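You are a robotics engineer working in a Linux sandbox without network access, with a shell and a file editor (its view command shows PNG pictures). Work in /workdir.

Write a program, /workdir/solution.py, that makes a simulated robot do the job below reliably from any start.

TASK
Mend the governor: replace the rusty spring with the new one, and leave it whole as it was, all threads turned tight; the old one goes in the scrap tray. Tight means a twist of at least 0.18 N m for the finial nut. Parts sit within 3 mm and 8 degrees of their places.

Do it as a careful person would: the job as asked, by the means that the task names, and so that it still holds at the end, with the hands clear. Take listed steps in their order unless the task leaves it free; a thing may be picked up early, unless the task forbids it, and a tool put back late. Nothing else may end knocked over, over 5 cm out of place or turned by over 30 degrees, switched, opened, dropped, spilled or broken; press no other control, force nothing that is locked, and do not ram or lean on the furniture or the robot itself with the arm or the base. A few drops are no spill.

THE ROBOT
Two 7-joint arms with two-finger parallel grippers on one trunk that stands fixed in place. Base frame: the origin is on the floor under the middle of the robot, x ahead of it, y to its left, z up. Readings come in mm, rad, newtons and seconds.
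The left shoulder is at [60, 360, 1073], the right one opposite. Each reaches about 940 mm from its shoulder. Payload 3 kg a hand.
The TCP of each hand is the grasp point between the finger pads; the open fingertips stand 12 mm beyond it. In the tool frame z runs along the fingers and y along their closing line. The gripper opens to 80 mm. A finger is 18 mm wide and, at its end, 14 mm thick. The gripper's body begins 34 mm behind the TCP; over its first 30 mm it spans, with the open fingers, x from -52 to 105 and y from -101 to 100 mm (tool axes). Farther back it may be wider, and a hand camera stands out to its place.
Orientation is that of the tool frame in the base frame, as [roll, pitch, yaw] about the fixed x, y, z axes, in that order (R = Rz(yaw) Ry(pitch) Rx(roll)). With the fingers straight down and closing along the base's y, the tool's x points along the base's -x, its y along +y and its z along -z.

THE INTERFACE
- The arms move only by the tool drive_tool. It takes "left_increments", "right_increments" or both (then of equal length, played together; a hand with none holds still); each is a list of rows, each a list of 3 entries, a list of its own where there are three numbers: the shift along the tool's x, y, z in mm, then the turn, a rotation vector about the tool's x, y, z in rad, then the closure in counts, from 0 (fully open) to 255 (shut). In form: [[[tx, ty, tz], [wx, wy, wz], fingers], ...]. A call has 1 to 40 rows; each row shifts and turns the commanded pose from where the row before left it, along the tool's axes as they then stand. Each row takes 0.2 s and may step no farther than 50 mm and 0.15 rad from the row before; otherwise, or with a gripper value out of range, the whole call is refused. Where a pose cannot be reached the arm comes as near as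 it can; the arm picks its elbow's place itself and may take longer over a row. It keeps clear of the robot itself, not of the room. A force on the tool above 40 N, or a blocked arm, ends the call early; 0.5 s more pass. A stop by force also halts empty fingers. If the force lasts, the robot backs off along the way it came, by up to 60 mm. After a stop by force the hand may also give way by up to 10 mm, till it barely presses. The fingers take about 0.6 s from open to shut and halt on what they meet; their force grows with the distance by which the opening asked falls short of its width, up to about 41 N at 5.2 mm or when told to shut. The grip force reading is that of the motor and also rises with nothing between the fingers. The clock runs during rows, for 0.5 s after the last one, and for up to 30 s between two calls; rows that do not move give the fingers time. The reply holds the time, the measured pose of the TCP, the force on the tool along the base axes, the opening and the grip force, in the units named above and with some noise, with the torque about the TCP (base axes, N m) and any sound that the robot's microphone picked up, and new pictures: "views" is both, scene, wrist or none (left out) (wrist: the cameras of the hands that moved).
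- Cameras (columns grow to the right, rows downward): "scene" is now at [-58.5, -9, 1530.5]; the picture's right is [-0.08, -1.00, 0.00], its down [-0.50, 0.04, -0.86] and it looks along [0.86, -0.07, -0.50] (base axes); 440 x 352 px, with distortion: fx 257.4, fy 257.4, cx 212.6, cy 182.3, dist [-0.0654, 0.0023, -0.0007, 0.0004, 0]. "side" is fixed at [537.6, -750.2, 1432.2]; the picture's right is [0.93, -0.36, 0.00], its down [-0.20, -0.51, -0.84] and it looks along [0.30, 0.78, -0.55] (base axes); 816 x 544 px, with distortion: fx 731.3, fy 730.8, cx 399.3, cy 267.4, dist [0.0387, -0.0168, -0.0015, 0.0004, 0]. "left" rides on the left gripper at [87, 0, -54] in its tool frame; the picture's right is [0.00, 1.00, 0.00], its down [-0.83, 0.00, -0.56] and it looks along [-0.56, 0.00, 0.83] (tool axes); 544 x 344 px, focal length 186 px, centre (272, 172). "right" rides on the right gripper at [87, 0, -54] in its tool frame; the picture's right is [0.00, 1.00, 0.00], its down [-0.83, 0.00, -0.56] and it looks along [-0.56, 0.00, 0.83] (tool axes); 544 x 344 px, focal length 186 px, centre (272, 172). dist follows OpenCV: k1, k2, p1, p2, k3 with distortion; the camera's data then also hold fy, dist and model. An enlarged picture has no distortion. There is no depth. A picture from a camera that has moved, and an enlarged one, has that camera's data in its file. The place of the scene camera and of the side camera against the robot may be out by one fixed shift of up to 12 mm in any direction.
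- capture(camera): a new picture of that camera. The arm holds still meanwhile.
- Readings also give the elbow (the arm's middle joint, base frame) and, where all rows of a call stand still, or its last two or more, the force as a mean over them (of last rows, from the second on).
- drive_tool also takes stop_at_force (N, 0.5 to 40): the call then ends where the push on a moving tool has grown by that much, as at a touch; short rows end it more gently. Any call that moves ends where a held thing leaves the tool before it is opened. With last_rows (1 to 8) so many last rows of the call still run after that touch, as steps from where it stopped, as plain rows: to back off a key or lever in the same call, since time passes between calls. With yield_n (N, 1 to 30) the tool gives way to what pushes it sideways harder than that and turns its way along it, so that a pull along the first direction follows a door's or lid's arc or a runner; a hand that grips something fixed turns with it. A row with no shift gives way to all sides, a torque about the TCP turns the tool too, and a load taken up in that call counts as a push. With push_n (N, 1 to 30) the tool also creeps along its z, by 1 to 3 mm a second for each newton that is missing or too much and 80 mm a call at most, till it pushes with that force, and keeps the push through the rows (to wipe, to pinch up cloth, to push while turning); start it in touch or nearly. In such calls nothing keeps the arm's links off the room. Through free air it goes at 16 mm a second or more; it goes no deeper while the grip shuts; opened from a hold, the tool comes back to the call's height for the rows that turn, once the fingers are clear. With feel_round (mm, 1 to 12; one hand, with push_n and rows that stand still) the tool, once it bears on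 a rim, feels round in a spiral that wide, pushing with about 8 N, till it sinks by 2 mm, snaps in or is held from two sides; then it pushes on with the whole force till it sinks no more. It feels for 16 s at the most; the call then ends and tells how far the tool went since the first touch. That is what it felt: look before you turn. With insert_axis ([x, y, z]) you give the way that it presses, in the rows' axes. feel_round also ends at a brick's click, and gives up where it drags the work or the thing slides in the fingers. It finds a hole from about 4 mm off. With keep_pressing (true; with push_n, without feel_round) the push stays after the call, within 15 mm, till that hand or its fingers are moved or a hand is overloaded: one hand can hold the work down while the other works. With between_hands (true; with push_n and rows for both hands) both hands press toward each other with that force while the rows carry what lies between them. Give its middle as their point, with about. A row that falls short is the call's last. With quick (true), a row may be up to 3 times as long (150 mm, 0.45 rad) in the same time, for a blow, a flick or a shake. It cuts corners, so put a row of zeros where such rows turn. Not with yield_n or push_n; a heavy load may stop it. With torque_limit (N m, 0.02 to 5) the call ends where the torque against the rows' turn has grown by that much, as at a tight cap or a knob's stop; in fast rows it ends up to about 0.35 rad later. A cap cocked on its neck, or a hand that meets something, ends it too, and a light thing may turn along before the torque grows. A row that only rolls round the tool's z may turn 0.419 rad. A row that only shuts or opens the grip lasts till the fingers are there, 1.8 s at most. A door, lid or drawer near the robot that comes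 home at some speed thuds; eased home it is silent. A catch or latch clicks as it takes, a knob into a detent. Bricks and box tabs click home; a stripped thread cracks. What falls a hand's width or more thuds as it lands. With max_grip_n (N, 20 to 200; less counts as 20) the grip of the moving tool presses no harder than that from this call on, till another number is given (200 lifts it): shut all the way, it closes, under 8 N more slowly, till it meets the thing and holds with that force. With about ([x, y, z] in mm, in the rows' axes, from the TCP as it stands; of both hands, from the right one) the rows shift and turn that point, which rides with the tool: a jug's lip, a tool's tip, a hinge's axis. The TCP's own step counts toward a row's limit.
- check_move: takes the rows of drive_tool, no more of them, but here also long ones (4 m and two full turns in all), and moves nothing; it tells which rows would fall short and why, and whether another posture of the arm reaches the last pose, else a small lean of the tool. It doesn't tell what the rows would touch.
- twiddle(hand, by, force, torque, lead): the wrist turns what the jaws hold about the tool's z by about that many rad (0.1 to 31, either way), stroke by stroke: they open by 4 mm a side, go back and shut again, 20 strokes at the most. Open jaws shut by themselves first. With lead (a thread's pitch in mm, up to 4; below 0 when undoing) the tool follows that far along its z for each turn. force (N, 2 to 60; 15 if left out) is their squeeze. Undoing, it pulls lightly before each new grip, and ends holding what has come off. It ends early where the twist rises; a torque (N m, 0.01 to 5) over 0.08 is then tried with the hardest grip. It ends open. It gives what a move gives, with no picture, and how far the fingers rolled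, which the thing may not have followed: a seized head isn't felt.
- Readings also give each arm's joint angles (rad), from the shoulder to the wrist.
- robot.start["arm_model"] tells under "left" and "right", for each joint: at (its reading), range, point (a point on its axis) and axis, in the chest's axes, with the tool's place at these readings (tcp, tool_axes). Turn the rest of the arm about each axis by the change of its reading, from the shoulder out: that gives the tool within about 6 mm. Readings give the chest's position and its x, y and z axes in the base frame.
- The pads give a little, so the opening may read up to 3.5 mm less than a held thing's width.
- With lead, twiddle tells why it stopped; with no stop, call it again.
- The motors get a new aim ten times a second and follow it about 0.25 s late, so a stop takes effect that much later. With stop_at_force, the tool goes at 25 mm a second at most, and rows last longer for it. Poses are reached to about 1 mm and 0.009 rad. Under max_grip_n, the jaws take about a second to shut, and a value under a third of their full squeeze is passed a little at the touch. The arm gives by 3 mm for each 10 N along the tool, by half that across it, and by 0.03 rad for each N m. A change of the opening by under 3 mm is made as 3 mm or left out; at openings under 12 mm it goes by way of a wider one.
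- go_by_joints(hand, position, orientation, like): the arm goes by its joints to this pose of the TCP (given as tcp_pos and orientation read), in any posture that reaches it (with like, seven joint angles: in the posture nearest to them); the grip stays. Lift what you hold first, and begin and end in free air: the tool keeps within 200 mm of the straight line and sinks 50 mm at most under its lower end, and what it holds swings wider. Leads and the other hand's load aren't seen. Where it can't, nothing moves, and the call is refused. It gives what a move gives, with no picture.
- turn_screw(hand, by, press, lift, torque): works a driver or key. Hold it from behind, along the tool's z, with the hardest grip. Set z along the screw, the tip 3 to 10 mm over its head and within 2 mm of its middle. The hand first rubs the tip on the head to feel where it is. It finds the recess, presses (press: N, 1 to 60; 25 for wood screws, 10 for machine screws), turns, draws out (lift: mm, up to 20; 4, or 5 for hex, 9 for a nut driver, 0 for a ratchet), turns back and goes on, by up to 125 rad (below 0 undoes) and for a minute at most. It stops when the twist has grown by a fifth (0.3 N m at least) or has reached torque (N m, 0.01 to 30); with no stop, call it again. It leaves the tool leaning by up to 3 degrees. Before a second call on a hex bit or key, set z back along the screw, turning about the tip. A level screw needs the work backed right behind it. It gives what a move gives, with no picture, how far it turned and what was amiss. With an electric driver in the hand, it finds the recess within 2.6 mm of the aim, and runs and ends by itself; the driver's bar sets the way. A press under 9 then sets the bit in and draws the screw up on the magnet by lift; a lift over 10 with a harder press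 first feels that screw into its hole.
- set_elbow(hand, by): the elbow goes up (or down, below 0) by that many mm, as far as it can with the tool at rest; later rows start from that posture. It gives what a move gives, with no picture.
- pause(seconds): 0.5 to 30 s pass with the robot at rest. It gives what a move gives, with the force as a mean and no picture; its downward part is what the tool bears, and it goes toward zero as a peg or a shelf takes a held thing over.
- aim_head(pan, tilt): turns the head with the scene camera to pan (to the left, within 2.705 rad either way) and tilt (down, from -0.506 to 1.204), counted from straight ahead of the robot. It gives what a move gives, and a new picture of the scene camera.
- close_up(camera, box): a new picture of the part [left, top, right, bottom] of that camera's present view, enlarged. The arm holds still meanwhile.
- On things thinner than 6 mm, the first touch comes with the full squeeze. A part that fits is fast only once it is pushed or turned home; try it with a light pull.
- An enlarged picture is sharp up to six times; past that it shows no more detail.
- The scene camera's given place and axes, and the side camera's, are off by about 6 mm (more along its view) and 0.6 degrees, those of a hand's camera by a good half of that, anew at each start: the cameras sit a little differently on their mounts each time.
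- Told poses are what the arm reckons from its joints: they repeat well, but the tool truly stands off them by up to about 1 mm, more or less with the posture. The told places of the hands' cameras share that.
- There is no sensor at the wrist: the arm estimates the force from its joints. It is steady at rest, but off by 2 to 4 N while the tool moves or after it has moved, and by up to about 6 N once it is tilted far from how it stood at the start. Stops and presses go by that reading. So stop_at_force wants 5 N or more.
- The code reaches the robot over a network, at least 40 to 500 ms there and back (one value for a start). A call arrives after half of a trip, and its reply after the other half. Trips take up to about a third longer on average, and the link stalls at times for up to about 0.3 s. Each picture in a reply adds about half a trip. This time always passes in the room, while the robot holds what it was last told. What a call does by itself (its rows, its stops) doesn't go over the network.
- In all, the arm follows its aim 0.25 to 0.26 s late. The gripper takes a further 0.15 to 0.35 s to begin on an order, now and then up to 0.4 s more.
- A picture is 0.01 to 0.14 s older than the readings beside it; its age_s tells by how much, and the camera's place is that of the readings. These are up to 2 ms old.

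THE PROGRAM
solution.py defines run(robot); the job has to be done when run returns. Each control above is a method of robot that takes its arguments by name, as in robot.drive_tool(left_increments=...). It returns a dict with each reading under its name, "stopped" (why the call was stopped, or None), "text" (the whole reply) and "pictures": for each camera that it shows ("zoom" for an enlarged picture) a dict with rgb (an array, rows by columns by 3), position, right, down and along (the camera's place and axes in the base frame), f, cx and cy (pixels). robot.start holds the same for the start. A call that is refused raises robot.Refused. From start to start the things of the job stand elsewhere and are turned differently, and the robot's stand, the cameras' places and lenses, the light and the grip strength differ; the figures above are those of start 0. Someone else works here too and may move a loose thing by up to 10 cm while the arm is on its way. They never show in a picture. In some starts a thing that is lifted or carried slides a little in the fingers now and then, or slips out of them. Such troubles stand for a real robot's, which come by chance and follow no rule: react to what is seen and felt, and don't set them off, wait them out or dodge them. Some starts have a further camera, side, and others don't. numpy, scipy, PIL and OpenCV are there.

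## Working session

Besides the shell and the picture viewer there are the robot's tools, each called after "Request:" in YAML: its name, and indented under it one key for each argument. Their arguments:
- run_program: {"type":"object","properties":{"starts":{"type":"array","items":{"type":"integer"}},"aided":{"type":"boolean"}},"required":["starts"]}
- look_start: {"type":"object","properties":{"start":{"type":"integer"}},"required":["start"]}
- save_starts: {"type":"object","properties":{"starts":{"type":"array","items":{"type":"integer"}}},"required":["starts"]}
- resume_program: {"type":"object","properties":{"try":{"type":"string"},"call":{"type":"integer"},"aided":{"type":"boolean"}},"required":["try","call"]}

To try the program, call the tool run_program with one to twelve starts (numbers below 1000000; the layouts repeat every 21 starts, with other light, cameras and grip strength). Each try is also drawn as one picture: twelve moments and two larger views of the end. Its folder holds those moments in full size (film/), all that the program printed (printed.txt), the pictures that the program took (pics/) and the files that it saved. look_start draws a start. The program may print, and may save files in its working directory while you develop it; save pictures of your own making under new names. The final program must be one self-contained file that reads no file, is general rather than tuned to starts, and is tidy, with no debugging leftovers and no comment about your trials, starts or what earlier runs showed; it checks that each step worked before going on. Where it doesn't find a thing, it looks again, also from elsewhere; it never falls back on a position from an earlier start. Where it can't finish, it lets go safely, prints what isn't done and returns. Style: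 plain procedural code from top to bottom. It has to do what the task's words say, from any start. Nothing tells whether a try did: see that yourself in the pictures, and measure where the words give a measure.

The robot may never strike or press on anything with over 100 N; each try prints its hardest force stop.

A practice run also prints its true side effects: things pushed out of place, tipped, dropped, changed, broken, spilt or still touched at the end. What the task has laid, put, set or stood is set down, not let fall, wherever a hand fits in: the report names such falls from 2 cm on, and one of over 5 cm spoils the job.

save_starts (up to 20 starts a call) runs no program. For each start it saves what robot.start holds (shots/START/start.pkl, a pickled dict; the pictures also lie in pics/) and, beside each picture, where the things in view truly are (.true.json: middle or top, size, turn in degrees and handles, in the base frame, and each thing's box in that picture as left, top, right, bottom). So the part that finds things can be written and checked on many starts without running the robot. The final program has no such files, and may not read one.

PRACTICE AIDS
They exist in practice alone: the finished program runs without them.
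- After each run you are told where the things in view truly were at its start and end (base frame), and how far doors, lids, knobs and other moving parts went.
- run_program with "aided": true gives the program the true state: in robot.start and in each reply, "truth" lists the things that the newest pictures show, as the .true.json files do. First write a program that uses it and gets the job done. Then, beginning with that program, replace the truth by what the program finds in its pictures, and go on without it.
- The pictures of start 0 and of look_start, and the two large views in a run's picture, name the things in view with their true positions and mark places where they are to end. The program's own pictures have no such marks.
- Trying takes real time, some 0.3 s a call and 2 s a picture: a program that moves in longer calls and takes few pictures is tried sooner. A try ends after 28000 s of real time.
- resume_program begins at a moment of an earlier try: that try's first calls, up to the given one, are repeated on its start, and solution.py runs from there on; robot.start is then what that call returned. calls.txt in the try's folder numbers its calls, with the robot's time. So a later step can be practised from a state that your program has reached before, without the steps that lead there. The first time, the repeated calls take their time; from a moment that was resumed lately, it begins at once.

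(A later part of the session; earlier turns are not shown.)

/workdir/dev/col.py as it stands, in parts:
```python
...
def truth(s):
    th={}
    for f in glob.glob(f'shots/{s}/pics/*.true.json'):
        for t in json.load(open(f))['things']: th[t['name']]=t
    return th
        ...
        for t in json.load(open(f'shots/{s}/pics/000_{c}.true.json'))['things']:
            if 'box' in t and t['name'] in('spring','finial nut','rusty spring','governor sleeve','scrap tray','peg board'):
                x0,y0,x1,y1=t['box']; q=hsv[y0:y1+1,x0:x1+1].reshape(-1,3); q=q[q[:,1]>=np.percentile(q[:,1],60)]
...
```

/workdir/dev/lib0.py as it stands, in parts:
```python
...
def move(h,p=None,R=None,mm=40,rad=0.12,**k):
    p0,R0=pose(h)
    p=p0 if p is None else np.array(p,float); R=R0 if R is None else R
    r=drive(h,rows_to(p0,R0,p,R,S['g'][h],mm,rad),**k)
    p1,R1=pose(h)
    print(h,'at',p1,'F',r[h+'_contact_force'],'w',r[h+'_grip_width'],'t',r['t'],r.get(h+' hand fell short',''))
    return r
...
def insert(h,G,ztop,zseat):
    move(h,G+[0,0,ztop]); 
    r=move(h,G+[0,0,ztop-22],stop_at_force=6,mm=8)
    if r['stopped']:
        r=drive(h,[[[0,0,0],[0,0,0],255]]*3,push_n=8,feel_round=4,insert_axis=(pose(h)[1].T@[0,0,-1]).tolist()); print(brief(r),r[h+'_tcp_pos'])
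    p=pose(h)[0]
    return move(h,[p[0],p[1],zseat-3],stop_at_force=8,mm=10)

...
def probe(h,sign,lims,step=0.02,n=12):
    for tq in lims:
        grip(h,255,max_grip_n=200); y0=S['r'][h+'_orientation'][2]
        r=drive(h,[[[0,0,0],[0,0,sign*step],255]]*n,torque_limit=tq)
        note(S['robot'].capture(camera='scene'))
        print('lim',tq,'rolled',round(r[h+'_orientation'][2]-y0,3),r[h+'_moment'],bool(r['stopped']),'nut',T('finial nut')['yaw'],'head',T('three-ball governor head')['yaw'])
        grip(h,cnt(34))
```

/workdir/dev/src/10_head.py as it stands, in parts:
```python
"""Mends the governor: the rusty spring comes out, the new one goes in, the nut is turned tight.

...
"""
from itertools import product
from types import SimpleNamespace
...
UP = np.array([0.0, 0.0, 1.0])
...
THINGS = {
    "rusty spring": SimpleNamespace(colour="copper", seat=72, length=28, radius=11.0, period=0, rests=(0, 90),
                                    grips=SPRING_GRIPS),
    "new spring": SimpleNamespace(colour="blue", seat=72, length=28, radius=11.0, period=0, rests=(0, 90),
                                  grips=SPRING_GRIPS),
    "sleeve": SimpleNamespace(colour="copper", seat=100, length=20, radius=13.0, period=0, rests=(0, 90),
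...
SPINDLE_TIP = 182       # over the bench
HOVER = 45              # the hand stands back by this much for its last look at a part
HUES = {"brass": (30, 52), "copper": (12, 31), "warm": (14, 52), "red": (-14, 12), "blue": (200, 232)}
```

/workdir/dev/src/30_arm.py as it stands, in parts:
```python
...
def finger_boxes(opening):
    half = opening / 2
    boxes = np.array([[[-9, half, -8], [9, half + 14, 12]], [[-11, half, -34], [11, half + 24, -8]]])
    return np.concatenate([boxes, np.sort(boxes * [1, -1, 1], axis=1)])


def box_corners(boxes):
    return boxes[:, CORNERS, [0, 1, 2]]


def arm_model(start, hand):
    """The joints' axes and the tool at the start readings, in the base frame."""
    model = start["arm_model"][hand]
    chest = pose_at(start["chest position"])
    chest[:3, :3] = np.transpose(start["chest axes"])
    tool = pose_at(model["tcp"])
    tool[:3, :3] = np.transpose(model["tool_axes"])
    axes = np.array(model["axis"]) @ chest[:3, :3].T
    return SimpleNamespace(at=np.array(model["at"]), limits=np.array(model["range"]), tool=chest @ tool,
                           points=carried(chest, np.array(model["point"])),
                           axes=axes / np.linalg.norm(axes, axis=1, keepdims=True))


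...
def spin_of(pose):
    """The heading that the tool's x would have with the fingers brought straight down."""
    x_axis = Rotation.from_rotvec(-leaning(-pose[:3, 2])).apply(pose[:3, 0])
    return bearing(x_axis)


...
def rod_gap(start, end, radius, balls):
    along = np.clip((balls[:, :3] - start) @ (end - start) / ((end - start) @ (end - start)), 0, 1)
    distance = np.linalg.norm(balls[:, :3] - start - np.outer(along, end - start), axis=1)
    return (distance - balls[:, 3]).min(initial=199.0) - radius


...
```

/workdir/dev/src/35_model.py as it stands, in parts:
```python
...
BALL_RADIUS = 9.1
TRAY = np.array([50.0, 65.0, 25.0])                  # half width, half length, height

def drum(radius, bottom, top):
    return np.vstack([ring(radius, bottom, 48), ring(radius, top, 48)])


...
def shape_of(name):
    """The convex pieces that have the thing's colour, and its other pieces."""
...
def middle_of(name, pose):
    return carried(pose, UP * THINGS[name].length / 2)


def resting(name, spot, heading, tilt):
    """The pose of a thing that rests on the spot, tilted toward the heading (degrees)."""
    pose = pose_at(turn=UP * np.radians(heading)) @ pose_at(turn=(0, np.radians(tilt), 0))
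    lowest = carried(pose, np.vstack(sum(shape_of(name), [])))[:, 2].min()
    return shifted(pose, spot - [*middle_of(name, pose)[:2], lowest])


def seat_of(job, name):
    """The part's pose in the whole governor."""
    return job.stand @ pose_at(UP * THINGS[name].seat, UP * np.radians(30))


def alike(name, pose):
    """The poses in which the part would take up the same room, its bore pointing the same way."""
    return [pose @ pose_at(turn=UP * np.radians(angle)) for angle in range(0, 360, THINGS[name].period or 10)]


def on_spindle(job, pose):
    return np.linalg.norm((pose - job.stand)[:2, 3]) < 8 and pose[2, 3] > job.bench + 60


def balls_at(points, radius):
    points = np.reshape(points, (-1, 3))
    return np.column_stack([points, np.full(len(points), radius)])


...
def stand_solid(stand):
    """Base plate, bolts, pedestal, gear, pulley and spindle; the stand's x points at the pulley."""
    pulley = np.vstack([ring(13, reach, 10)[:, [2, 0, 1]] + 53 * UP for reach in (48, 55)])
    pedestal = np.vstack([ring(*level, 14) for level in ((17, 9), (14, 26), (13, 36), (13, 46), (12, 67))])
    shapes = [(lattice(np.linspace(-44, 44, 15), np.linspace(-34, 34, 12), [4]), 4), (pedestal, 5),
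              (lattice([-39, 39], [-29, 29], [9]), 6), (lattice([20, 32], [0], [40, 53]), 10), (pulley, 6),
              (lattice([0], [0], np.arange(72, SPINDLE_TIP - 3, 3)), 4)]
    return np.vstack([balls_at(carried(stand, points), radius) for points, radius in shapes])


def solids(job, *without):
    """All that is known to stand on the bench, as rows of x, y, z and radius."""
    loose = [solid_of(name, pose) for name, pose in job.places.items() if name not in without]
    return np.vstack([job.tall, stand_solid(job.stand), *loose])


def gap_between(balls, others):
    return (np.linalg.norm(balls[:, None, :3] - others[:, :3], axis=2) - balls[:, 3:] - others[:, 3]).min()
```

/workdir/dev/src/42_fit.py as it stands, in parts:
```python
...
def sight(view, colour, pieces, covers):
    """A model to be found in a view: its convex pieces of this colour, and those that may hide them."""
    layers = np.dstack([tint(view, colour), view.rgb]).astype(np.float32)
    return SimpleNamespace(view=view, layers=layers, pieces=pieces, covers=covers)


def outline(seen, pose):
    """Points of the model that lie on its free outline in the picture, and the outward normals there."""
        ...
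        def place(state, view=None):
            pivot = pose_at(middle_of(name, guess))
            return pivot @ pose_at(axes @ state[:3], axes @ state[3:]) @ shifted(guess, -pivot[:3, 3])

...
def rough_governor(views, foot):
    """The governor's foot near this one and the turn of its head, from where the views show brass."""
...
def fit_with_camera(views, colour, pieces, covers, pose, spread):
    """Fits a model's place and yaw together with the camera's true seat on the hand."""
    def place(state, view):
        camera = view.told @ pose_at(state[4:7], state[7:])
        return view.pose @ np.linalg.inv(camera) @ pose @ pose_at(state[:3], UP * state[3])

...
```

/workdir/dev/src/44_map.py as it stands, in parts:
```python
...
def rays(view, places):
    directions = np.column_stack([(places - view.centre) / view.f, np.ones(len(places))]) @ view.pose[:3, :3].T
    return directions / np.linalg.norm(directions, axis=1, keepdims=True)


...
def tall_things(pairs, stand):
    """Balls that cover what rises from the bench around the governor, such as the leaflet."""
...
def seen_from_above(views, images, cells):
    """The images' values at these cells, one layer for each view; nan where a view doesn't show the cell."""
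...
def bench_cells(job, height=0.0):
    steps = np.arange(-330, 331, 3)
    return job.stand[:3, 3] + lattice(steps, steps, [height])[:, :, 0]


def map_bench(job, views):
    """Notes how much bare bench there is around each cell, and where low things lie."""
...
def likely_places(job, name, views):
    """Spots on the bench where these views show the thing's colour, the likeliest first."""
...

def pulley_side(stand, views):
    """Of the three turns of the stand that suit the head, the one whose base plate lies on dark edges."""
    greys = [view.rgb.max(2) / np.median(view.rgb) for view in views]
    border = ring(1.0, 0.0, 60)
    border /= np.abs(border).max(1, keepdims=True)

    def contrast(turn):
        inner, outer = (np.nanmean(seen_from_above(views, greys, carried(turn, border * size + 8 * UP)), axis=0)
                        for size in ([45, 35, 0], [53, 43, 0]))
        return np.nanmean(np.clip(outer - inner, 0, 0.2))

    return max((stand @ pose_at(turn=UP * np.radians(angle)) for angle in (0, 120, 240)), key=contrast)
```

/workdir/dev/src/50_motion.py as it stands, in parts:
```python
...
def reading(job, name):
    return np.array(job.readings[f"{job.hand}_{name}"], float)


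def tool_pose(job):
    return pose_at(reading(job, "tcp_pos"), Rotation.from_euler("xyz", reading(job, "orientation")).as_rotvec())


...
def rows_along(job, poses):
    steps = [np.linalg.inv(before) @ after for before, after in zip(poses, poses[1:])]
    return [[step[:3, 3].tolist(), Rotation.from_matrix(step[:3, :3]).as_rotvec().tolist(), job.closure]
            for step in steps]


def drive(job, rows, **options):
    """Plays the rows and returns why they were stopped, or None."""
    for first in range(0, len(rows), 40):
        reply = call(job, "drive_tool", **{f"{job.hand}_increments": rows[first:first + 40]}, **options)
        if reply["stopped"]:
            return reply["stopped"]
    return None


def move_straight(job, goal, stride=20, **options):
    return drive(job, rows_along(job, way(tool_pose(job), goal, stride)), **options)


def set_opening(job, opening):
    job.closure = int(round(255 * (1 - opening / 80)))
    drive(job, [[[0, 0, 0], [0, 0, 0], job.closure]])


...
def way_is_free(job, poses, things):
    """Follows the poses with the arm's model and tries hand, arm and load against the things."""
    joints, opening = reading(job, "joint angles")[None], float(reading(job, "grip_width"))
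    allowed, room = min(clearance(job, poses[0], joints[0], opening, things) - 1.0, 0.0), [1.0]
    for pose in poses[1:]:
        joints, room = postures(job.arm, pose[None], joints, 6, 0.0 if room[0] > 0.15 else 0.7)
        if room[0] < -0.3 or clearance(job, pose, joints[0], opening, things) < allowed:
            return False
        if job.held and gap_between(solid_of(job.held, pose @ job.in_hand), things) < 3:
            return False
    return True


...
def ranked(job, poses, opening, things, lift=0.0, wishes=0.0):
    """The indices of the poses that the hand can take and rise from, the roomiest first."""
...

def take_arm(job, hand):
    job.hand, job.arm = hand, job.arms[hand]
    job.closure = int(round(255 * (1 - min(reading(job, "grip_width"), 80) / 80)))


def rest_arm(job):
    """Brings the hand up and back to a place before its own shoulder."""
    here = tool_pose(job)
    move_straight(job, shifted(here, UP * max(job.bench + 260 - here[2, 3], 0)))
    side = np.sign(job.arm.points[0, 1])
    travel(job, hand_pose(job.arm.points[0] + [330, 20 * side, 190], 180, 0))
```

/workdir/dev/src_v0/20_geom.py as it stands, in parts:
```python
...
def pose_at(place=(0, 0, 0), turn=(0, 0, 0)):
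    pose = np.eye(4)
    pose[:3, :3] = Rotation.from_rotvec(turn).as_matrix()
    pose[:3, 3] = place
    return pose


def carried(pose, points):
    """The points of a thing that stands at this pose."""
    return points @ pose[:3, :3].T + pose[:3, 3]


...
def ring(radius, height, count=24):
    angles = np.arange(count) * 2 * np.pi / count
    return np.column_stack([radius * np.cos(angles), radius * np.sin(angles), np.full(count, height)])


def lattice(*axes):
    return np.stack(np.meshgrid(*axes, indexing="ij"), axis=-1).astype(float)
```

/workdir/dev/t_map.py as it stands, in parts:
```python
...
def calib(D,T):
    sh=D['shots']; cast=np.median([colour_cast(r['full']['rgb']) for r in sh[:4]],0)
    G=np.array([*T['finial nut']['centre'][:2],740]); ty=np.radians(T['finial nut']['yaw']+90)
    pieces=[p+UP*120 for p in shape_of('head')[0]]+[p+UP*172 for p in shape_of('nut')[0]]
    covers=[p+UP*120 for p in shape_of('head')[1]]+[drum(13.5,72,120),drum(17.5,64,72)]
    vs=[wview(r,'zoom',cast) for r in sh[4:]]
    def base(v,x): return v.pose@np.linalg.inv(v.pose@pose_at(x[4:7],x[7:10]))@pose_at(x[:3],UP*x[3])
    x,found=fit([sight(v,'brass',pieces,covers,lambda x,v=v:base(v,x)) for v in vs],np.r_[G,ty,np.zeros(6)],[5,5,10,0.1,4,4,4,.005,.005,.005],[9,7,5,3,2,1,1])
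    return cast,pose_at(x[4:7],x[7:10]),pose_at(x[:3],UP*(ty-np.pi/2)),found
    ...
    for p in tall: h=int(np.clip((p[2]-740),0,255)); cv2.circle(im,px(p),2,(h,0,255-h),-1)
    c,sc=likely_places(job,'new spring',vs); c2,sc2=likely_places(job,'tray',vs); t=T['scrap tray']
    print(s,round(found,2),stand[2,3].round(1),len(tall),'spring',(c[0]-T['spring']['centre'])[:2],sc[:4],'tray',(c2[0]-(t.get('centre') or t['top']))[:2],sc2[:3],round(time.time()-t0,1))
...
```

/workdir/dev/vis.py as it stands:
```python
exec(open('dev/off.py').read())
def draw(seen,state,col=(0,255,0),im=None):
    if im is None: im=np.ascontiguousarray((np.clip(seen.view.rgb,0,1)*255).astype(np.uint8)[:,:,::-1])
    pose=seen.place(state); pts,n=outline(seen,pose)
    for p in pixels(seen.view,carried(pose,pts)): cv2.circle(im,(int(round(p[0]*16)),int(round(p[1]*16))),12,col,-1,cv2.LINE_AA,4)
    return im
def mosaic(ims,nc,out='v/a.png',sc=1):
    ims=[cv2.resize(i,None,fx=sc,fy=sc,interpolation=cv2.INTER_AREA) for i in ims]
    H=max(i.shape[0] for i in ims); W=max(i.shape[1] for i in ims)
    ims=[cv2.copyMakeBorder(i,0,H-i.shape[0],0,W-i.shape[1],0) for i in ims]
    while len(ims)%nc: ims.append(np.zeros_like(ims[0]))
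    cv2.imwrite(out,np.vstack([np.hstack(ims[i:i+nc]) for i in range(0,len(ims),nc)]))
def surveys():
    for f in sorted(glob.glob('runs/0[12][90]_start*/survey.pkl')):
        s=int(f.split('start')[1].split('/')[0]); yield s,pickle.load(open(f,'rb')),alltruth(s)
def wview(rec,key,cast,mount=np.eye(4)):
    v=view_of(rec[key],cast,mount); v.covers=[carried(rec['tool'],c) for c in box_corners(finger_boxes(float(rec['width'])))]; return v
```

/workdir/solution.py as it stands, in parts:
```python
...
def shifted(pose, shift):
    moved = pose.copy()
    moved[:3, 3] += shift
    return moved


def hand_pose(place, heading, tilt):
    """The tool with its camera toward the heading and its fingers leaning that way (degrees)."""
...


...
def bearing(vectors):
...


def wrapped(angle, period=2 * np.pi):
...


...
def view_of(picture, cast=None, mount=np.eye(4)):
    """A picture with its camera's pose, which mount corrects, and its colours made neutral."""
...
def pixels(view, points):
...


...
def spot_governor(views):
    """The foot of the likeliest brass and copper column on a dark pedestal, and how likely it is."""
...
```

View /workdir/v/a.png

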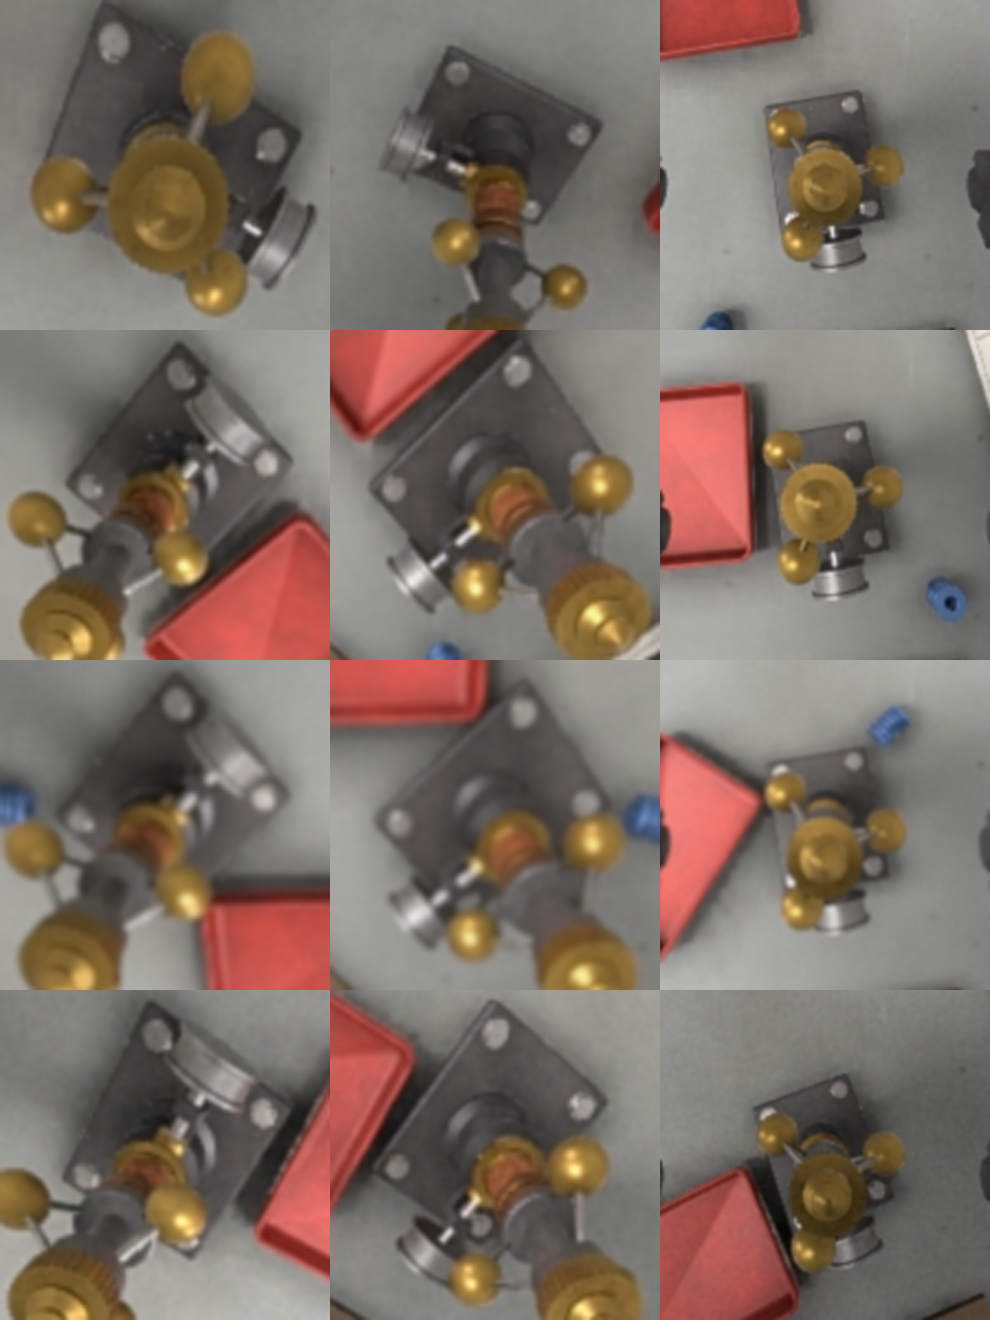

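```bash
cd /workdir
python - <<'EOF'
p='dev/src/44_map.py'
s=open(p).read(); s=s[:s.index('def pulley_side(')]+'''def pulley_side(stand, views):
    """Of the three turns of the stand that suit the head, the one with light bolts on a dark plate."""
    greys = [view.rgb.min(2) / np.median(view.rgb) for view in views]
    bolts = BOLTS[:, None] + np.vstack([ring(2, 0, 4), ring(8, 0, 12)])

    def contrast(turn):
        shades = seen_from_above(views, greys, carried(turn, bolts))
        r= np.nanmedian(shades[..., :4].mean(2) - np.median(shades[..., 4:], axis=2)); print(round(r,2),end=' '); return r

    return max((stand @ pose_at(turn=UP * np.radians(angle)) for angle in (0, 120, 240)), key=contrast)
'''
open(p,'w').write(s)
p='dev/src/35_model.py'
s=open(p).read()
s=s.replace('''TRAY = np''','''BOLTS = lattice([-39, 39], [-29, 29], [11]).reshape(-1, 3)
TRAY = np''',1).replace('(lattice([-39, 39], [-29, 29], [9]), 6)','(BOLTS - 2 * UP, 6)')
open(p,'w').write(s)
EOF
python /tmp/t.py | cut -c1-200
sed -i "s/        r= np.nanmedian(\(.*\)); print(round(r,2),end=' '); return r/        return np.nanmedian(\1)/" dev/src/44_map.py; tail -8 dev/src/44_map.py
```

```text
-0.01 -0.01 0.27 0 [-0.   -0.    0.01] [ 0.25 -0.36 -2.32] [ 0.29 -0.44  0.15] 0.95 yaw 0.0 1251 0.8
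-0.02 0.21 -0.01 1 [-0.  0.  0.] [-0.05  0.79 -5.06] [-0.02  0.8  -0.46] 0.94 yaw 0.1 1094 0.8
-0.02 -0.0 0.25 4 [-0.   -0.    0.01] [-0.46  0.48 -4.68] [-0.47  0.46 -0.59] 0.95 yaw 0.1 1141 0.8
-0.03 0.27 -0.05 10 [-0.  0.  0.] [-0.67  0.08 -2.38] [-0.74  0.15  0.66] 0.95 yaw -0.2 1201 0.7
-0.01 -0.01 0.29 12 [-0. -0.  0.] [-0.04  0.4   5.57] [ 0.04  0.29 -0.17] 0.94 yaw -0.1 1278 0.8
-0.03 -0.01 0.2 14 [-0. -0.  0.] [ 0.99 -0.01 -2.9 ] [0.57 0.03 0.12] 0.9 yaw -0.1 1210 0.8
-0.03 -0.02 0.27 18 [-0. -0.  0.] [ 0.68 -0.79  7.67] [ 0.48 -0.64  0.65] 0.95 yaw -0.2 1176 0.7
-0.01 0.23 -0.01 27 [-0.01  0.    0.01] [ 0.1  -0.77 -0.81] [ 0.1  -0.53  0.24] 0.89 yaw -0.2 1295 0.7
0.02 0.22 -0.01 3 [-0.    0.    0.01] [ 0.44 -1.32 -0.92] [ 0.54 -1.15  0.78] 0.93 yaw -0.1 1182 0.7
-0.04 0.29 -0.07 32 [-0.01  0.    0.01] [0.69 1.   0.66] [0.71 1.03 0.04] 0.9 yaw -0.0 1141 0.7
-0.02 -0.01 0.25 37 [ 0.  0. -0.] [-0.05 -0.61  1.97] [-0.34 -0.72  0.14] 0.91 yaw -0.0 1270 0.7
-0.01 -0.01 0.26 41 [-0.   -0.    0.01] [ 0.29 -1.05 -3.03] [ 0.19 -0.89  0.09] 0.94 yaw -0.1 1323 0.7
    greys = [view.rgb.min(2) / np.median(view.rgb) for view in views]
    bolts = BOLTS[:, None] + np.vstack([ring(2, 0, 4), ring(8, 0, 12)])

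    def contrast(turn):
        shades = seen_from_above(views, greys, carried(turn, bolts))
        return np.nanmedian(shades[..., :4].mean(2) - np.median(shades[..., 4:], axis=2))

    return max((stand @ pose_at(turn=UP * np.radians(angle)) for angle in (0, 120, 240)), key=contrast)
```

```bash
cd /workdir
sed -i 's/^from itertools import product/from itertools import islice, product/' dev/src/10_head.py
cat > dev/src/55_look.py <<'EOF'


# ---------------------------------------------------------------- looking with the hand's camera

def eye_of(start, hand):
    """The hand's camera: its told seat on the tool, and the correction to that once it is known."""
    view = view_of(start["pictures"][hand])
    tool = pose_at(start[f"{hand}_tcp_pos"], Rotation.from_euler("xyz", start[f"{hand}_orientation"]).as_rotvec())
    return SimpleNamespace(seat=np.linalg.inv(tool) @ view.told, mount=np.eye(4), cast=view.cast, f=view.f,
                           centre=view.centre)


def camera_at(job, tool):
    eye = job.eyes[job.hand]
    return SimpleNamespace(pose=tool @ eye.seat @ eye.mount, f=eye.f, centre=eye.centre, dist=(0, 0))


def look(job, point=None, span=100):
    """A new view: all that the camera sees, or so many mm round the point, enlarged."""
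    eye, tool = job.eyes[job.hand], tool_pose(job)
    if point is None:
        picture = call(job, "capture", camera=job.hand)["pictures"][job.hand]
    else:
        camera = camera_at(job, tool)
        depth = (point - camera.pose[:3, 3]) @ camera.pose[:3, 2]
        half = eye.centre * np.clip(span / 2 / depth * eye.f / eye.centre[1], 1 / 6, 0.9)
        middle = np.clip(pixels(camera, point), half, 2 * eye.centre - half)
        box = np.concatenate([middle - half, middle + half]).astype(int).tolist()
        picture = call(job, "close_up", camera=job.hand, box=box)["pictures"]["zoom"]
    view = view_of(picture, eye.cast, eye.mount)
    view.covers = list(carried(tool, box_corners(finger_boxes(float(reading(job, "grip_width"))))))
    return view


def toward_shoulder(job, point):
    line = (job.arm.points[0] - point) * [1, 1, 0]
    return line / np.linalg.norm(line)


def circle_over(job, centre, height):
    """Turns the hand over the centre so that its camera faces four ways, and yields at each."""
    toward = toward_shoulder(job, centre)
    sense = np.sign(job.arm.axes[6, 2])
    rolled = np.sign(reading(job, "joint angles")[6] - job.arm.limits[6].mean()) or 1
    for turn in rolled * sense * np.array([135, 45, -45, -135]):
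        heading = np.degrees(bearing(toward)) - 45 * sense + turn
        if travel(job, hand_pose(centre + 70 * toward + height * UP, heading, 0)):
            yield


def two_views(job, name, point):
    """Enlarged views of a thing at this point, from two sides that nothing hides."""
    things, views = solids(job, name), []
    heights = (170, 240) if name == "tray" else (90, 150, 230)
    poses = [hand_pose(point + back * toward_shoulder(job, point) + height * UP, heading, 0)
             for back, height, heading in product((0, 70, 150), heights, range(0, 360, 30))]

    def worth(pose):
        camera = camera_at(job, pose)
        eye = camera.pose[:3, 3]
        line = (eye - point) / np.linalg.norm(eye - point)
        across, down = pixels(camera, point) / camera.centre - 1
        if abs(across) > 0.6 or not -0.7 < down < 0.1 or rod_gap(point + 35 * line, eye, 18, things) < 0:
            return -9.0
        apart = min([0.9] + [np.linalg.norm(line + rays(view, pixels(view, point)[None])) for view in views])
        return 3 * apart - np.linalg.norm(eye - point) / 150 - 2 * abs(line[2] - 0.8)

    for _ in range(2):
        order = ranked(job, poses, float(reading(job, "grip_width")), solids(job), 0, [worth(pose) for pose in poses])
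        if any(travel(job, poses[i]) for i in order[:5]):
            views.append(look(job, point, 70 + 2.2 * THINGS[name].radius))
    return views


def examine(job, name, spot):
    """How the thing lies near this spot of the bench, and how well the views bear that out."""
    thing = THINGS[name]
    views = two_views(job, name, spot + 14 * UP)
    guesses = [resting(name, spot + 3 * UP, heading, tilt) for tilt in thing.rests
               for heading in range(0, 360 if tilt % 180 else thing.period or 1, 20 if thing.period else 30)]
    pose, found = best_pose(name, views, guesses, [6, 6, 5, 0, 0, 0.3])
    lowest = lowest_of(name, pose) - job.bench
    if lowest < 3:
        pose, found = best_pose(name, views, [shifted(pose, -lowest * UP)], [3, 3, 0, 0, 0, 0.1])
    return pose, found


def find(job, name, views=None):
    """Seeks a loose thing, in these views first and then from other places, and notes its pose."""
    job.places.pop(name, None)
    for offset in ((0, 0, 0), (0, 0, 0), (-60, 90, 30), (-60, -90, 30)):
        if not views:
            views = [look(job) for _ in circle_over(job, job.stand[:3, 3] + offset, 300)]
            map_bench(job, views)
        best, best_found = None, 0.5
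        for spot in likely_places(job, name, views)[:3]:
            pose, found = examine(job, name, spot)
            if found > best_found:
                best, best_found = pose, found
            if found > 0.65:
                break
        if best is not None:
            job.places[name] = best
            return
        views = None
    raise RuntimeError(f"the {name} is nowhere to be seen")


def confirm(job, name):
    """Looks from where the hand is whether the thing is at its noted pose; corrects or forgets that."""
    pose = job.places.pop(name)
    view = look(job, middle_of(name, pose), 60 + 2.2 * THINGS[name].radius)
    spread = [0.5, 0.5, 4, 0, 0, 0.1] if on_spindle(job, pose) else [4, 4, 0.3, 0, 0, 0.15]
    pose, found = best_pose(name, [view], [pose], spread)
    if found > 0.4:
        job.places[name] = pose
    return name in job.places


def fit_governor(job, views, stand):
    """Finds the whole governor's pose and the seat of the camera that took these views."""
    head, nut = pose_at(UP * THINGS["head"].seat, UP * np.radians(30)), pose_at(UP * THINGS["nut"].seat)
    (balls, hubs), (knobs, _) = shape_of("head"), shape_of("nut")
    pieces = [carried(head, ball) for ball in balls] + [carried(nut, knob) for knob in knobs]
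    covers = [carried(head, hub) for hub in hubs] + [drum(13.5, 72, 120), drum(17.5, 64, 72)]
    job.stand, job.eyes[job.hand].mount, found = fit_with_camera(views, "brass", pieces, covers, stand, [5, 5, 10, 0.1])
    job.bench = job.stand[2, 3]
    return found


def survey(job, foot):
    """Measures the governor near this foot and maps the bench; returns the views, or None if it isn't there."""
    job.stand, job.bench, job.tall = pose_at(foot), foot[2], balls_at(foot + 160 * UP, 70)
    pairs, close = [], []
    for _ in circle_over(job, foot, 335):
        high = look(job)
        move_straight(job, shifted(tool_pose(job), -45 * UP))
        pairs.append((high, look(job)))
        close.append(look(job, foot + 150 * UP, 110))
    if len(pairs) < 3 or fit_governor(job, close, rough_governor([high for high, _ in pairs], foot)) < 0.55:
        return None
    views = [view for pair in pairs for view in pair]

    def make_map():
        for view in views:
            view.pose = view.told @ job.eyes[job.hand].mount
        job.stand = pulley_side(job.stand, views)
        job.tall = tall_things(pairs, job.stand)
        job.places = {name: seat_of(job, name) for name in ("rusty spring", "sleeve", "head", "nut")}
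        map_bench(job, views)

    make_map()
    for tilt, height in ((0, 250), (48, 240)):
        poses = [hand_pose(job.stand[:3, 3] + height * UP, heading, tilt) for heading in range(0, 360, 10)]
        if any(travel(job, poses[i]) for i in ranked(job, poses, 80, solids(job))[:5]):
            close.append(look(job, job.stand[:3, 3] + 150 * UP))
    fit_governor(job, close, job.stand)
    make_map()
    return views


def find_governor(job):
    """Spots the governor, chooses the arm that suits it and surveys it; looks round if it must."""
    views = [view_of(job.robot.start["pictures"][camera]) for camera in ("scene", "left", "right")]
    for pan in (0.5, -0.5, 0.0):
        foot, _ = spot_governor(views)
        job.bench = foot[2]
        job.main, job.helper = sorted(job.arms, key=lambda hand: abs(
            np.linalg.norm((foot - job.arms[hand].points[0])[:2]) - 690))
        take_arm(job, job.helper)
        rest_arm(job)
        take_arm(job, job.main)
        surveyed = survey(job, foot)
        if surveyed:
            return surveyed
        views.append(look(job))
        rest_arm(job)
        views.append(view_of(call(job, "aim_head", pan=pan, tilt=0.8)["pictures"]["scene"]))
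    raise RuntimeError("the governor is nowhere to be seen")
EOF
cat > dev/src/60_steps.py <<'EOF'


# ---------------------------------------------------------------- choosing grips and places

def grip_of(tilt, height, back):
    """The hand's pose in the part's frame."""
    return hand_pose(UP * height, 0, tilt) @ pose_at(-back * UP)


def opening_for(name):
    return 2 * THINGS[name].radius + 15


def rise_from(job, pose):
    """How far a part has to go straight up from this pose to be free."""
    return job.bench + SPINDLE_TIP + 14 - pose[2, 3] if on_spindle(job, pose) else 30.0


def holds(job, name, poses, grip):
    """Those of the part's poses in which the hand can have it by this grip, the roomiest first."""
    gone = [other for other, pose in job.places.items()
            if on_spindle(job, pose) and THINGS[other].seat >= THINGS[name].seat]
    hands = [pose @ grip for pose in poses]
    return [poses[i] for i in ranked(job, hands, opening_for(name), solids(job, name, *gone), rise_from(job, poses[0]))]


def seats(job, name, grip):
    """The poses in which this grip lets the working hand seat the part; the nut is turned from above."""
    if job.hand != job.main or (name == "nut" and grip[2, 2] > -0.99):
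        return []
    return holds(job, name, alike(name, seat_of(job, name)), grip)


def grasps(job, name, place, direct):
    """Yields the part's pose with a grip that takes it there; if direct, one that can also seat it."""
    poses = alike(name, place)
    if THINGS[name].rests == (0, 90) and place[2, 2] < 0.5:
        poses += alike(name, place @ pose_at(UP * THINGS[name].length, (np.pi, 0, 0)))
    for grip in (grip_of(*numbers) for numbers in THINGS[name].grips):
        possible = holds(job, name, poses, grip)
        if possible and bool(seats(job, name, grip)) == direct:
            for pose in possible[:9:3]:
                yield pose, grip


def all_grasps(job, name):
    for direct in (True, False):
        yield from grasps(job, name, job.places[name], direct)


def parking_spots(job, name):
    """Bare spots near the governor that leave room for taking up the other parts, the best first."""
    cells, bare = bench_cells(job)[::5, ::5].reshape(-1, 3), job.bare[::5, ::5].ravel()
    loose = [other for other, pose in job.places.items()
             if other not in ("tray", "rusty spring") and not on_spindle(job, pose)]
    room = lattice([-20, 20], np.arange(-90, 91, 30), [-60, -110, -160, -210])
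    kept = [balls_at(carried(pose @ grip, room), 25) for other in loose for pose, grip in islice(all_grasps(job, other), 1)]
    kept = np.vstack([job.tall, *kept, *(balls_at(middle_of(other, job.places[other]), 45) for other in loose)])
    size = 38 if name == "head" else 14
    distance = np.linalg.norm(cells - job.stand[:3, 3], axis=1)
    usable = (bare > size + 8) & (distance > 75) & (distance < 200)
    cells, bare, distance = cells[usable], bare[usable] - size, distance[usable]
    apart = np.array([gap_between(balls_at(cell + 20 * UP, size), kept) for cell in cells])
    reach = np.linalg.norm((cells - job.arms[job.main].points[0])[:, :2], axis=1)
    merit = np.minimum(bare, 45) + np.minimum(apart, 45) - 0.1 * distance - 0.15 * np.maximum(np.abs(reach - 600) - 80, 0)
    return [cells[i] for i in np.argsort(-merit) if apart[i] > 0]


def parking_poses(job, name):
    """Yields poses on the bench in which the held part can be left and taken up again."""
    hand, grip = job.hand, np.linalg.inv(job.in_hand)
    spots = parking_spots(job, name)
    for tilt, spot in product((0, 90), spots[:120:2]):
        for pose in holds(job, name, [resting(name, spot, heading, tilt) for heading in range(0, 360, 10)], grip)[:4:3]:
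            take_arm(job, job.main)
            fetchable = next(grasps(job, name, pose, True), None)
            take_arm(job, hand)
            if fetchable:
                yield pose


def tray_poses(job, name):
    """Yields poses in the middle of the tray, the part leaning no more than the hand needs."""
    floor = job.places["tray"][:3, 3] + 4 * UP
    for tilt in (14, 30, 50, 90):
        poses = [resting(name, floor, heading, tilt) for heading in range(0, 360, 10)]
        yield from holds(job, name, poses, np.linalg.inv(job.in_hand))[:4:3]


# ---------------------------------------------------------------- handling the parts

def holding(job):
    """Tells whether the part is still between the fingers, and notes it if it is gone."""
    if job.held and abs(reading(job, "grip_width") - 2 * THINGS[job.held].radius) > 4:
        print(f"The {job.held} is not in the fingers.")
        job.held = None
    return job.held is not None


def held_pose(job):
    return tool_pose(job) @ job.in_hand


def rise(job, height, **options):
    return move_straight(job, shifted(tool_pose(job), height * UP), **options)


def open_and_back_off(job, name):
    job.held = None
    set_opening(job, opening_for(name))
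    move_straight(job, tool_pose(job) @ pose_at(-HOVER * UP), 12)


def unscrew(job):
    """Turns the gripped nut till it is off its thread and in the hand."""
    for _ in range(4):
        call(job, "twiddle", hand=job.hand, by=-31, force=25, lead=-PITCH)
        if reading(job, "grip_force") > 5 and reading(job, "grip_width") < 2 * THINGS["nut"].radius + 2:
            return
        if held_pose(job)[2, 3] > job.bench + SPINDLE_TIP + 3:
            break
    job.closure = 255
    drive(job, [[[0, 0, 0], [0, 0, 0], job.closure]])


def pick(job, name, skip):
    """Tries to take the part and to lift it free, passing over so many of the best grasps."""
    set_opening(job, opening_for(name))
    choices = list(islice(all_grasps(job, name), skip + 1))
    for pose, grip in islice(all_grasps(job, name), min(skip, len(choices) - 1), None):
        if travel(job, pose @ grip @ pose_at(-HOVER * UP)):
            break
    else:
        raise RuntimeError(f"the hand finds no way to the {name}")
    job.places[name] = pose
    if not on_spindle(job, pose) and not confirm(job, name):
        return
    pose = job.places[name]
    move_straight(job, pose @ grip @ pose_at(-(HOVER - 8) * UP))
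    move_straight(job, pose @ grip, 6, stop_at_force=8)
    miss = (np.linalg.inv(tool_pose(job)) @ pose @ grip)[:3, 3]
    if np.linalg.norm(miss) < 4:
        set_opening(job, 0)
        job.held, job.in_hand = name, shifted(np.linalg.inv(grip), miss * [1, 0, 1])
    if not holding(job):
        open_and_back_off(job, name)
        confirm(job, name)
        return
    del job.places[name]
    if name == "nut" and on_spindle(job, pose):
        unscrew(job)
    goal = pose[2, 3] + rise_from(job, pose)
    for _ in range(3):
        if not rise(job, goal - held_pose(job)[2, 3], stride=10, stop_at_force=15) or not holding(job):
            return
    raise RuntimeError(f"the {name} sticks")


def check_grip(job):
    """Looks how the part sits between the fingers now."""
    tool, pose = tool_pose(job), held_pose(job)
    view = look(job, middle_of(job.held, pose), 110 if job.held == "head" else 70)
    pose, found = best_pose(job.held, [view], [pose], [1.5, 0, 1.5, 0, 0.05, 0], tool[:3, :3])
    if found > 0.4:
        job.in_hand = np.linalg.inv(tool) @ pose


def carry(job, goals):
    """Brings the held part over the first of these poses that it can reach, and returns that one."""
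    for goal in islice(goals, 12):
        above = shifted(goal, UP * rise_from(job, goal))
        if travel(job, above @ np.linalg.inv(job.in_hand)) and holding(job):
            check_grip(job)
            move_straight(job, above @ np.linalg.inv(job.in_hand))
            return goal if holding(job) else None
        if not holding(job):
            return None
    raise RuntimeError(f"the hand finds no way with the {job.held}")


def lower(job, goal):
    """Lets the held part down till it bears on something; returns how high over the goal it is then."""
    for _ in range(3):
        before = held_pose(job)[2, 3] - goal[2, 3]
        rise(job, -before - 5, stride=6, stop_at_force=6)
        after = held_pose(job)[2, 3] - goal[2, 3]
        if after < 2 or before - after < 2 or not holding(job):
            break
    return after


def let_go(job, name):
    job.places[name] = held_pose(job)
    open_and_back_off(job, name)


def set_down(job, name, goals):
    """Sets the held part down at one of these poses and looks whether it stays there."""
    goal = carry(job, goals)
    if goal is None:
        return
    if lower(job, goal) > 8 and holding(job):
        rise(job, 30)
    elif holding(job):
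        let_go(job, name)
        confirm(job, name)


def feel_for_hole(job):
    down = tool_pose(job)[:3, :3].T @ -UP
    drive(job, [[[0, 0, 0], [0, 0, 0], job.closure]] * 3, push_n=8, feel_round=4, insert_axis=down.tolist())


def put_on_spindle(job, name):
    """Lets the held part down the spindle to its seat, or the nut onto the start of its thread."""
    goal = carry(job, seats(job, name, np.linalg.inv(job.in_hand))[::2])
    if goal is None:
        return
    if name == "nut":
        goal = shifted(goal, UP * THREAD)
    for _ in range(5):
        height = lower(job, goal)
        if height < 1.5 or not holding(job):
            break
        feel_for_hole(job)
        if held_pose(job)[2, 3] > goal[2, 3] + height - 1:
            break
    if not holding(job):
        return
    if held_pose(job)[2, 3] - goal[2, 3] > (2 if name == "nut" else 8):
        rise(job, rise_from(job, held_pose(job)), stride=10, stop_at_force=15)
        return
    if name == "nut":
        job.tight = tighten(job)
    let_go(job, name)
    confirm(job, name)


def tighten(job):
    """Screws the gripped nut down and tells whether it then stands a twist of more than is asked."""
    for _ in range(3):
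        stopped = call(job, "twiddle", hand=job.hand, by=31, force=20, lead=PITCH, torque=TWIST)["stopped"]
        if stopped or held_pose(job)[2, 3] < seat_of(job, "nut")[2, 3] - 2:
            break
    job.closure = 255
    drive(job, [[[0, 0, 0], [0, 0, 0], job.closure]], max_grip_n=200)
    stopped = drive(job, [[[0, 0, 0], [0, 0, 0.05], job.closure]] * 12, torque_limit=TWIST)
    return "torque" in (stopped or "")


def put_in_tray(job, name):
    """Makes sure where the tray is, and sets the held part down in it."""
    tray = job.places["tray"]
    pose, found = best_pose("tray", two_views(job, "tray", middle_of("tray", tray)), [tray], [6, 6, 0, 0, 0, 0.1])
    if found > 0.5:
        job.places["tray"] = pose
    else:
        find(job, "tray")
    if holding(job):
        set_down(job, name, tray_poses(job, name))


def has_arrived(job, name, target):
    pose = job.places[name]
    if target == "bench":
        return not on_spindle(job, pose)
    if target == "tray":
        local = carried(np.linalg.inv(job.places["tray"]), middle_of(name, pose))
        return (np.abs(local) < TRAY - [10, 10, 0]).all()
    error = np.linalg.inv(seat_of(job, name)) @ pose
    turned = name == "head" and abs(wrapped(np.degrees(bearing(error[:3, 0])), 120)) > 6
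    return on_spindle(job, pose) and abs(error[2, 3]) < 2.5 and not turned and (name != "nut" or job.tight)


def bring(job, name, target):
    """Gets the part to the bench, the tray or the spindle, from wherever it is."""
    for attempt in range(10):
        if not holding(job):
            if name not in job.places:
                find(job, name)
            if has_arrived(job, name, target):
                return
            pick(job, name, attempt // 2)
        if not holding(job):
            continue
        if target == "tray":
            put_in_tray(job, name)
        elif target == "spindle" and seats(job, name, np.linalg.inv(job.in_hand)):
            put_on_spindle(job, name)
        else:
            set_down(job, name, parking_poses(job, name))
    raise RuntimeError(f"the {name} doesn't get to the {target}")


# ---------------------------------------------------------------- the job

def run(robot):
    hands = ("left", "right")
    job = SimpleNamespace(robot=robot, readings=robot.start, arms={hand: arm_model(robot.start, hand) for hand in hands},
                          eyes={hand: eye_of(robot.start, hand) for hand in hands}, stand=pose_at(), tall=np.zeros((0, 4)),
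                          clutter=np.zeros((0, 4)), places={}, held=None, tight=False)
    steps = [("nut", "bench"), ("head", "bench"), ("sleeve", "bench"), ("rusty spring", "tray"),
             ("new spring", "spindle"), ("sleeve", "spindle"), ("head", "spindle"), ("nut", "spindle")]
    try:
        views = find_governor(job)
        find(job, "tray", views)
        find(job, "new spring", views)
        while steps:
            bring(job, *steps[0])
            del steps[0]
        print("The governor is mended.")
    except (RuntimeError, robot.Refused) as trouble:
        print(f"Stopped: {trouble}. Not done:", ", ".join(f"{name} to the {target}" for name, target in steps))
    rest_arm(job)
EOF
python - <<'EOF'
def sub(path, old, new):
    s=open(path).read(); assert old in s,(path,old); open(path,'w').write(s.replace(old,new))
sub('dev/src/10_head.py','HOVER = 45 ','''PITCH, THREAD = 1.25, 7   # of the nut's thread, and how far the nut goes down it
TWIST = 0.25            # N m
HOVER = 45 ''')
sub('dev/src/35_model.py','''def resting(name, spot, heading, tilt):''','''def lowest_of(name, pose):
    return carried(pose, np.vstack(sum(shape_of(name), [])))[:, 2].min()


def resting(name, spot, heading, tilt):''')
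sub('dev/src/35_model.py','''    lowest = carried(pose, np.vstack(sum(shape_of(name), [])))[:, 2].min()
    return shifted(pose, spot - [*middle_of(name, pose)[:2], lowest])''','''    return shifted(pose, spot - [*middle_of(name, pose)[:2], lowest_of(name, pose)])''')
sub('dev/src/50_motion.py','''def take_arm(job, hand):
    job.hand, job.arm = hand, job.arms[hand]
    job.closure = int(round(255 * (1 - min(reading(job, "grip_width"), 80) / 80)))
''','''def take_arm(job, hand):
    job.hand, job.arm = hand, job.arms[hand]
''')
import re
for p in('dev/src/50_motion.py','dev/src/60_steps.py'):
    s=open(p).read(); s=s.replace('job.closure','job.arm.closure'); open(p,'w').write(s)
sub('dev/src/30_arm.py','tool=chest @ tool,\n','tool=chest @ tool, closure=0,\n')
EOF
cat > dev/dbg.py <<'EOF'


# ================= development logging (not part of the final program)
import time as _time, pickle as _pickle
np.set_printoptions(precision=1, suppress=True, linewidth=200)
_D = SimpleNamespace(truth={}, n=0, log=open('log.txt', 'w'), job=None, depth=0)
_TN = {'new spring': 'spring', 'rusty spring': 'rusty spring', 'sleeve': 'governor sleeve', 'head': 'three-ball governor head', 'nut': 'finial nut', 'tray': 'scrap tray'}
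def _log(*a):
    t = _D.job.readings.get('t', 0) if _D.job else 0
    print(f"{t:6.1f} #{_D.calls:3d}", '  ' * _D.depth, *a, file=_D.log, flush=True)
_D.calls = 0
_call = call
def call(job, control, **kw):
    _D.job = job
    r = _call(job, control, **kw); _D.calls += 1
    if r.get('truth'):
        tr = r['truth']; tr = tr['things'] if isinstance(tr, dict) and 'things' in tr else tr
        _D.truth = {t['name']: t for t in tr}
    if r.get('stopped') or control in ('twiddle',) or 'feel_round' in kw or 'heard' in r.get('text', '') or 'sound' in r.get('text', ''):
        extra = [l for l in r['text'].split('\n') if not l.startswith(('left_', 'right_', 't:', 'chest', 'head'))]
        _log('  >', control, {k: v for k, v in kw.items() if 'increments' not in k and k != 'insert_axis'}, 'tcp', reading(job, 'tcp_pos'), 'w', reading(job, 'grip_width'), 'F', reading(job, 'contact_force'), '|', ' '.join(extra)[:300])
    return r
_within = within_reach
def within_reach(job, poses):
    ok = _within(job, poses); _D.calls += 1
    if not ok: _log('  check_move: short')
    return ok
_best = best_pose
def best_pose(name, views, guesses, spread, axes=np.eye(3)):
    pose, found = _best(name, views, guesses, spread, axes)
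    t = _D.truth.get(_TN[name]); m = middle_of(name, pose); ex = ''
    if t and 'centre' in t: ex = f"| err {m - np.array(t['centre'])} true tilt {t.get('tilt')} yaw {t.get('yaw')}"
    _D.n += 1
    _log(f"  fit{_D.n} {name} found {found:.2f} mid {m} tilt {np.degrees(np.arccos(np.clip(pose[2,2],-1,1))):.1f} moved {m - middle_of(name, guesses[0])}", ex)
    ims = []
    for v in views:
        im = np.ascontiguousarray((np.clip(v.rgb, 0, 1) * 255).astype(np.uint8)[:, :, ::-1])
        pts, _ = outline(sight(v, THINGS[name].colour, *shape_of(name)), pose)
        for p in pixels(v, carried(pose, pts)): cv2.circle(im, (int(round(p[0] * 16)), int(round(p[1] * 16))), 12, (0, 255, 0), -1, cv2.LINE_AA, 4)
        cv2.putText(im, f"{_D.n} {name} {found:.2f}", (5, 25), 0, 0.8, (0, 255, 255), 2); ims.append(cv2.copyMakeBorder(im, 0, max(0, 400 - im.shape[0]), 0, 0, 0)[:400])
    if ims: cv2.imwrite(f'fit{_D.n:02d}.jpg', np.hstack(ims))
    _pickle.dump(dict(name=name, views=[SimpleNamespace(**{**vars(v), 'rgb': (np.clip(v.rgb, 0, 1.27) * 200).astype(np.uint8)}) for v in views], guesses=guesses, spread=spread, axes=axes, truth=t, pose=pose), open(f'fit{_D.n:02d}.pkl', 'wb'))
    return pose, found
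def _wrap(fname, show=None):
    f = globals()[fname]
    def g(job, *a, **k):
        _D.job = job; t0 = _time.process_time()
        _log(fname, *[x for x in a if isinstance(x, (str, int))]); _D.depth += 1
        try: r = f(job, *a, **k)
        finally: _D.depth -= 1
        if show: _log('  =', fname, show(job, r), f'cpu {_time.process_time() - t0:.1f}')
        return r
    globals()[fname] = g
def _hp(job):
    T = tool_pose(job); return f"tcp {T[:3,3]} tilt {np.degrees(np.arccos(np.clip(-T[2,2],-1,1))):.0f} head {np.degrees(spin_of(T)):.0f} q {np.array2string(reading(job,'joint angles'),precision=2)} w {reading(job,'grip_width')}"
_wrap('survey', lambda job, r: f"{job.hand} stand {job.stand[:3,3]} yaw {np.degrees(bearing(job.stand[:3,0])):.1f} mount {job.eyes[job.hand].mount[:3,3]}")
_wrap('pick', lambda job, r: f"held {job.held} " + _hp(job))
_wrap('carry', lambda job, r: (f"goal {r[:3,3]} " if r is not None else 'None ') + _hp(job))
_wrap('lower', lambda job, r: f"{r:.1f}")
_wrap('tighten', lambda job, r: r)
for _f in ('bring', 'find', 'set_down', 'put_on_spindle', 'put_in_tray', 'unscrew'): _wrap(_f)
_travel = travel
def travel(job, goal):
    ok = _travel(job, goal)
    if not ok: _log('  travel failed to', goal[:3, 3], _hp(job))
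    return ok
EOF
cat > dev/mk.sh <<'EOF'
#!/bin/bash
cd /workdir
if [ "$1" = final ]; then cat dev/src/*.py > solution.py; else cat dev/src/*.py dev/dbg.py "$@" > solution.py; fi
python -m py_compile solution.py && (python -m pyflakes solution.py 2>/dev/null || true)
EOF
chmod +x dev/mk.sh; dev/mk.sh; wc solution.py
```

```text
 1295  7649 61263 solution.py
```

Request:
run_program:
  starts: [1]
  aided: true

```text
start 1: the program ran to its end; ended at 760 s after 264 calls; force stops 0; side effects: none; picture: runs/021_start1/film.png
truly, at the start (base frame, mm): spring middle [498.0, 6.0, 754.0], turned -159.0 degrees; governor sleeve middle [495.0, -100.0, 850.0], turned -180.0 degrees; three-ball governor head middle [495.0, -105.0, 886.0], turned -180.0 degrees; finial nut middle [495.0, -100.0, 925.0], turned -180.0 degrees; rusty spring middle [495.0, -100.0, 826.0], turned -180.0 degrees; scrap tray top [645.0, -35.0, 744.0], turned -180.0 degrees; leaflet middle [488.0, -432.0, 873.0], turned -178.0 degrees; scrap tray middle [645.0, -35.0, 752.0], turned -180.0 degrees
truly, at the end (base frame, mm): spring middle [495.0, -100.0, 826.0], turned -150.0 degrees; governor sleeve middle [496.0, -100.0, 850.0], turned 99.0 degrees; three-ball governor head middle [495.0, -105.0, 886.0], turned 177.0 degrees; finial nut middle [495.0, -100.0, 925.0], turned 95.0 degrees; rusty spring middle [640.0, -32.0, 758.0], turned -15.0 degrees; scrap tray top [645.0, -35.0, 744.0], turned 180.0 degrees
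truly, parts that move: brown card box right side turns from 90 (shut) to 0 (open) degrees: 0 at the start, 0 to 0 on the way, 0 at the end; brown card box right back ear turns from 90 (shut) to 0 (open) degrees: 0 at the start, 0 to 0 on the way, 0 at the end; brown card box right front ear turns from 90 (shut) to 0 (open) degrees: -0 at the start, -0 to -0 on the way, -0 at the end; brown card box right lid wing turns from 90 (shut) to 0 (open) degrees: 0 at the start, 0 to 0 on the way, 0 at the end
The governor is mended.
```

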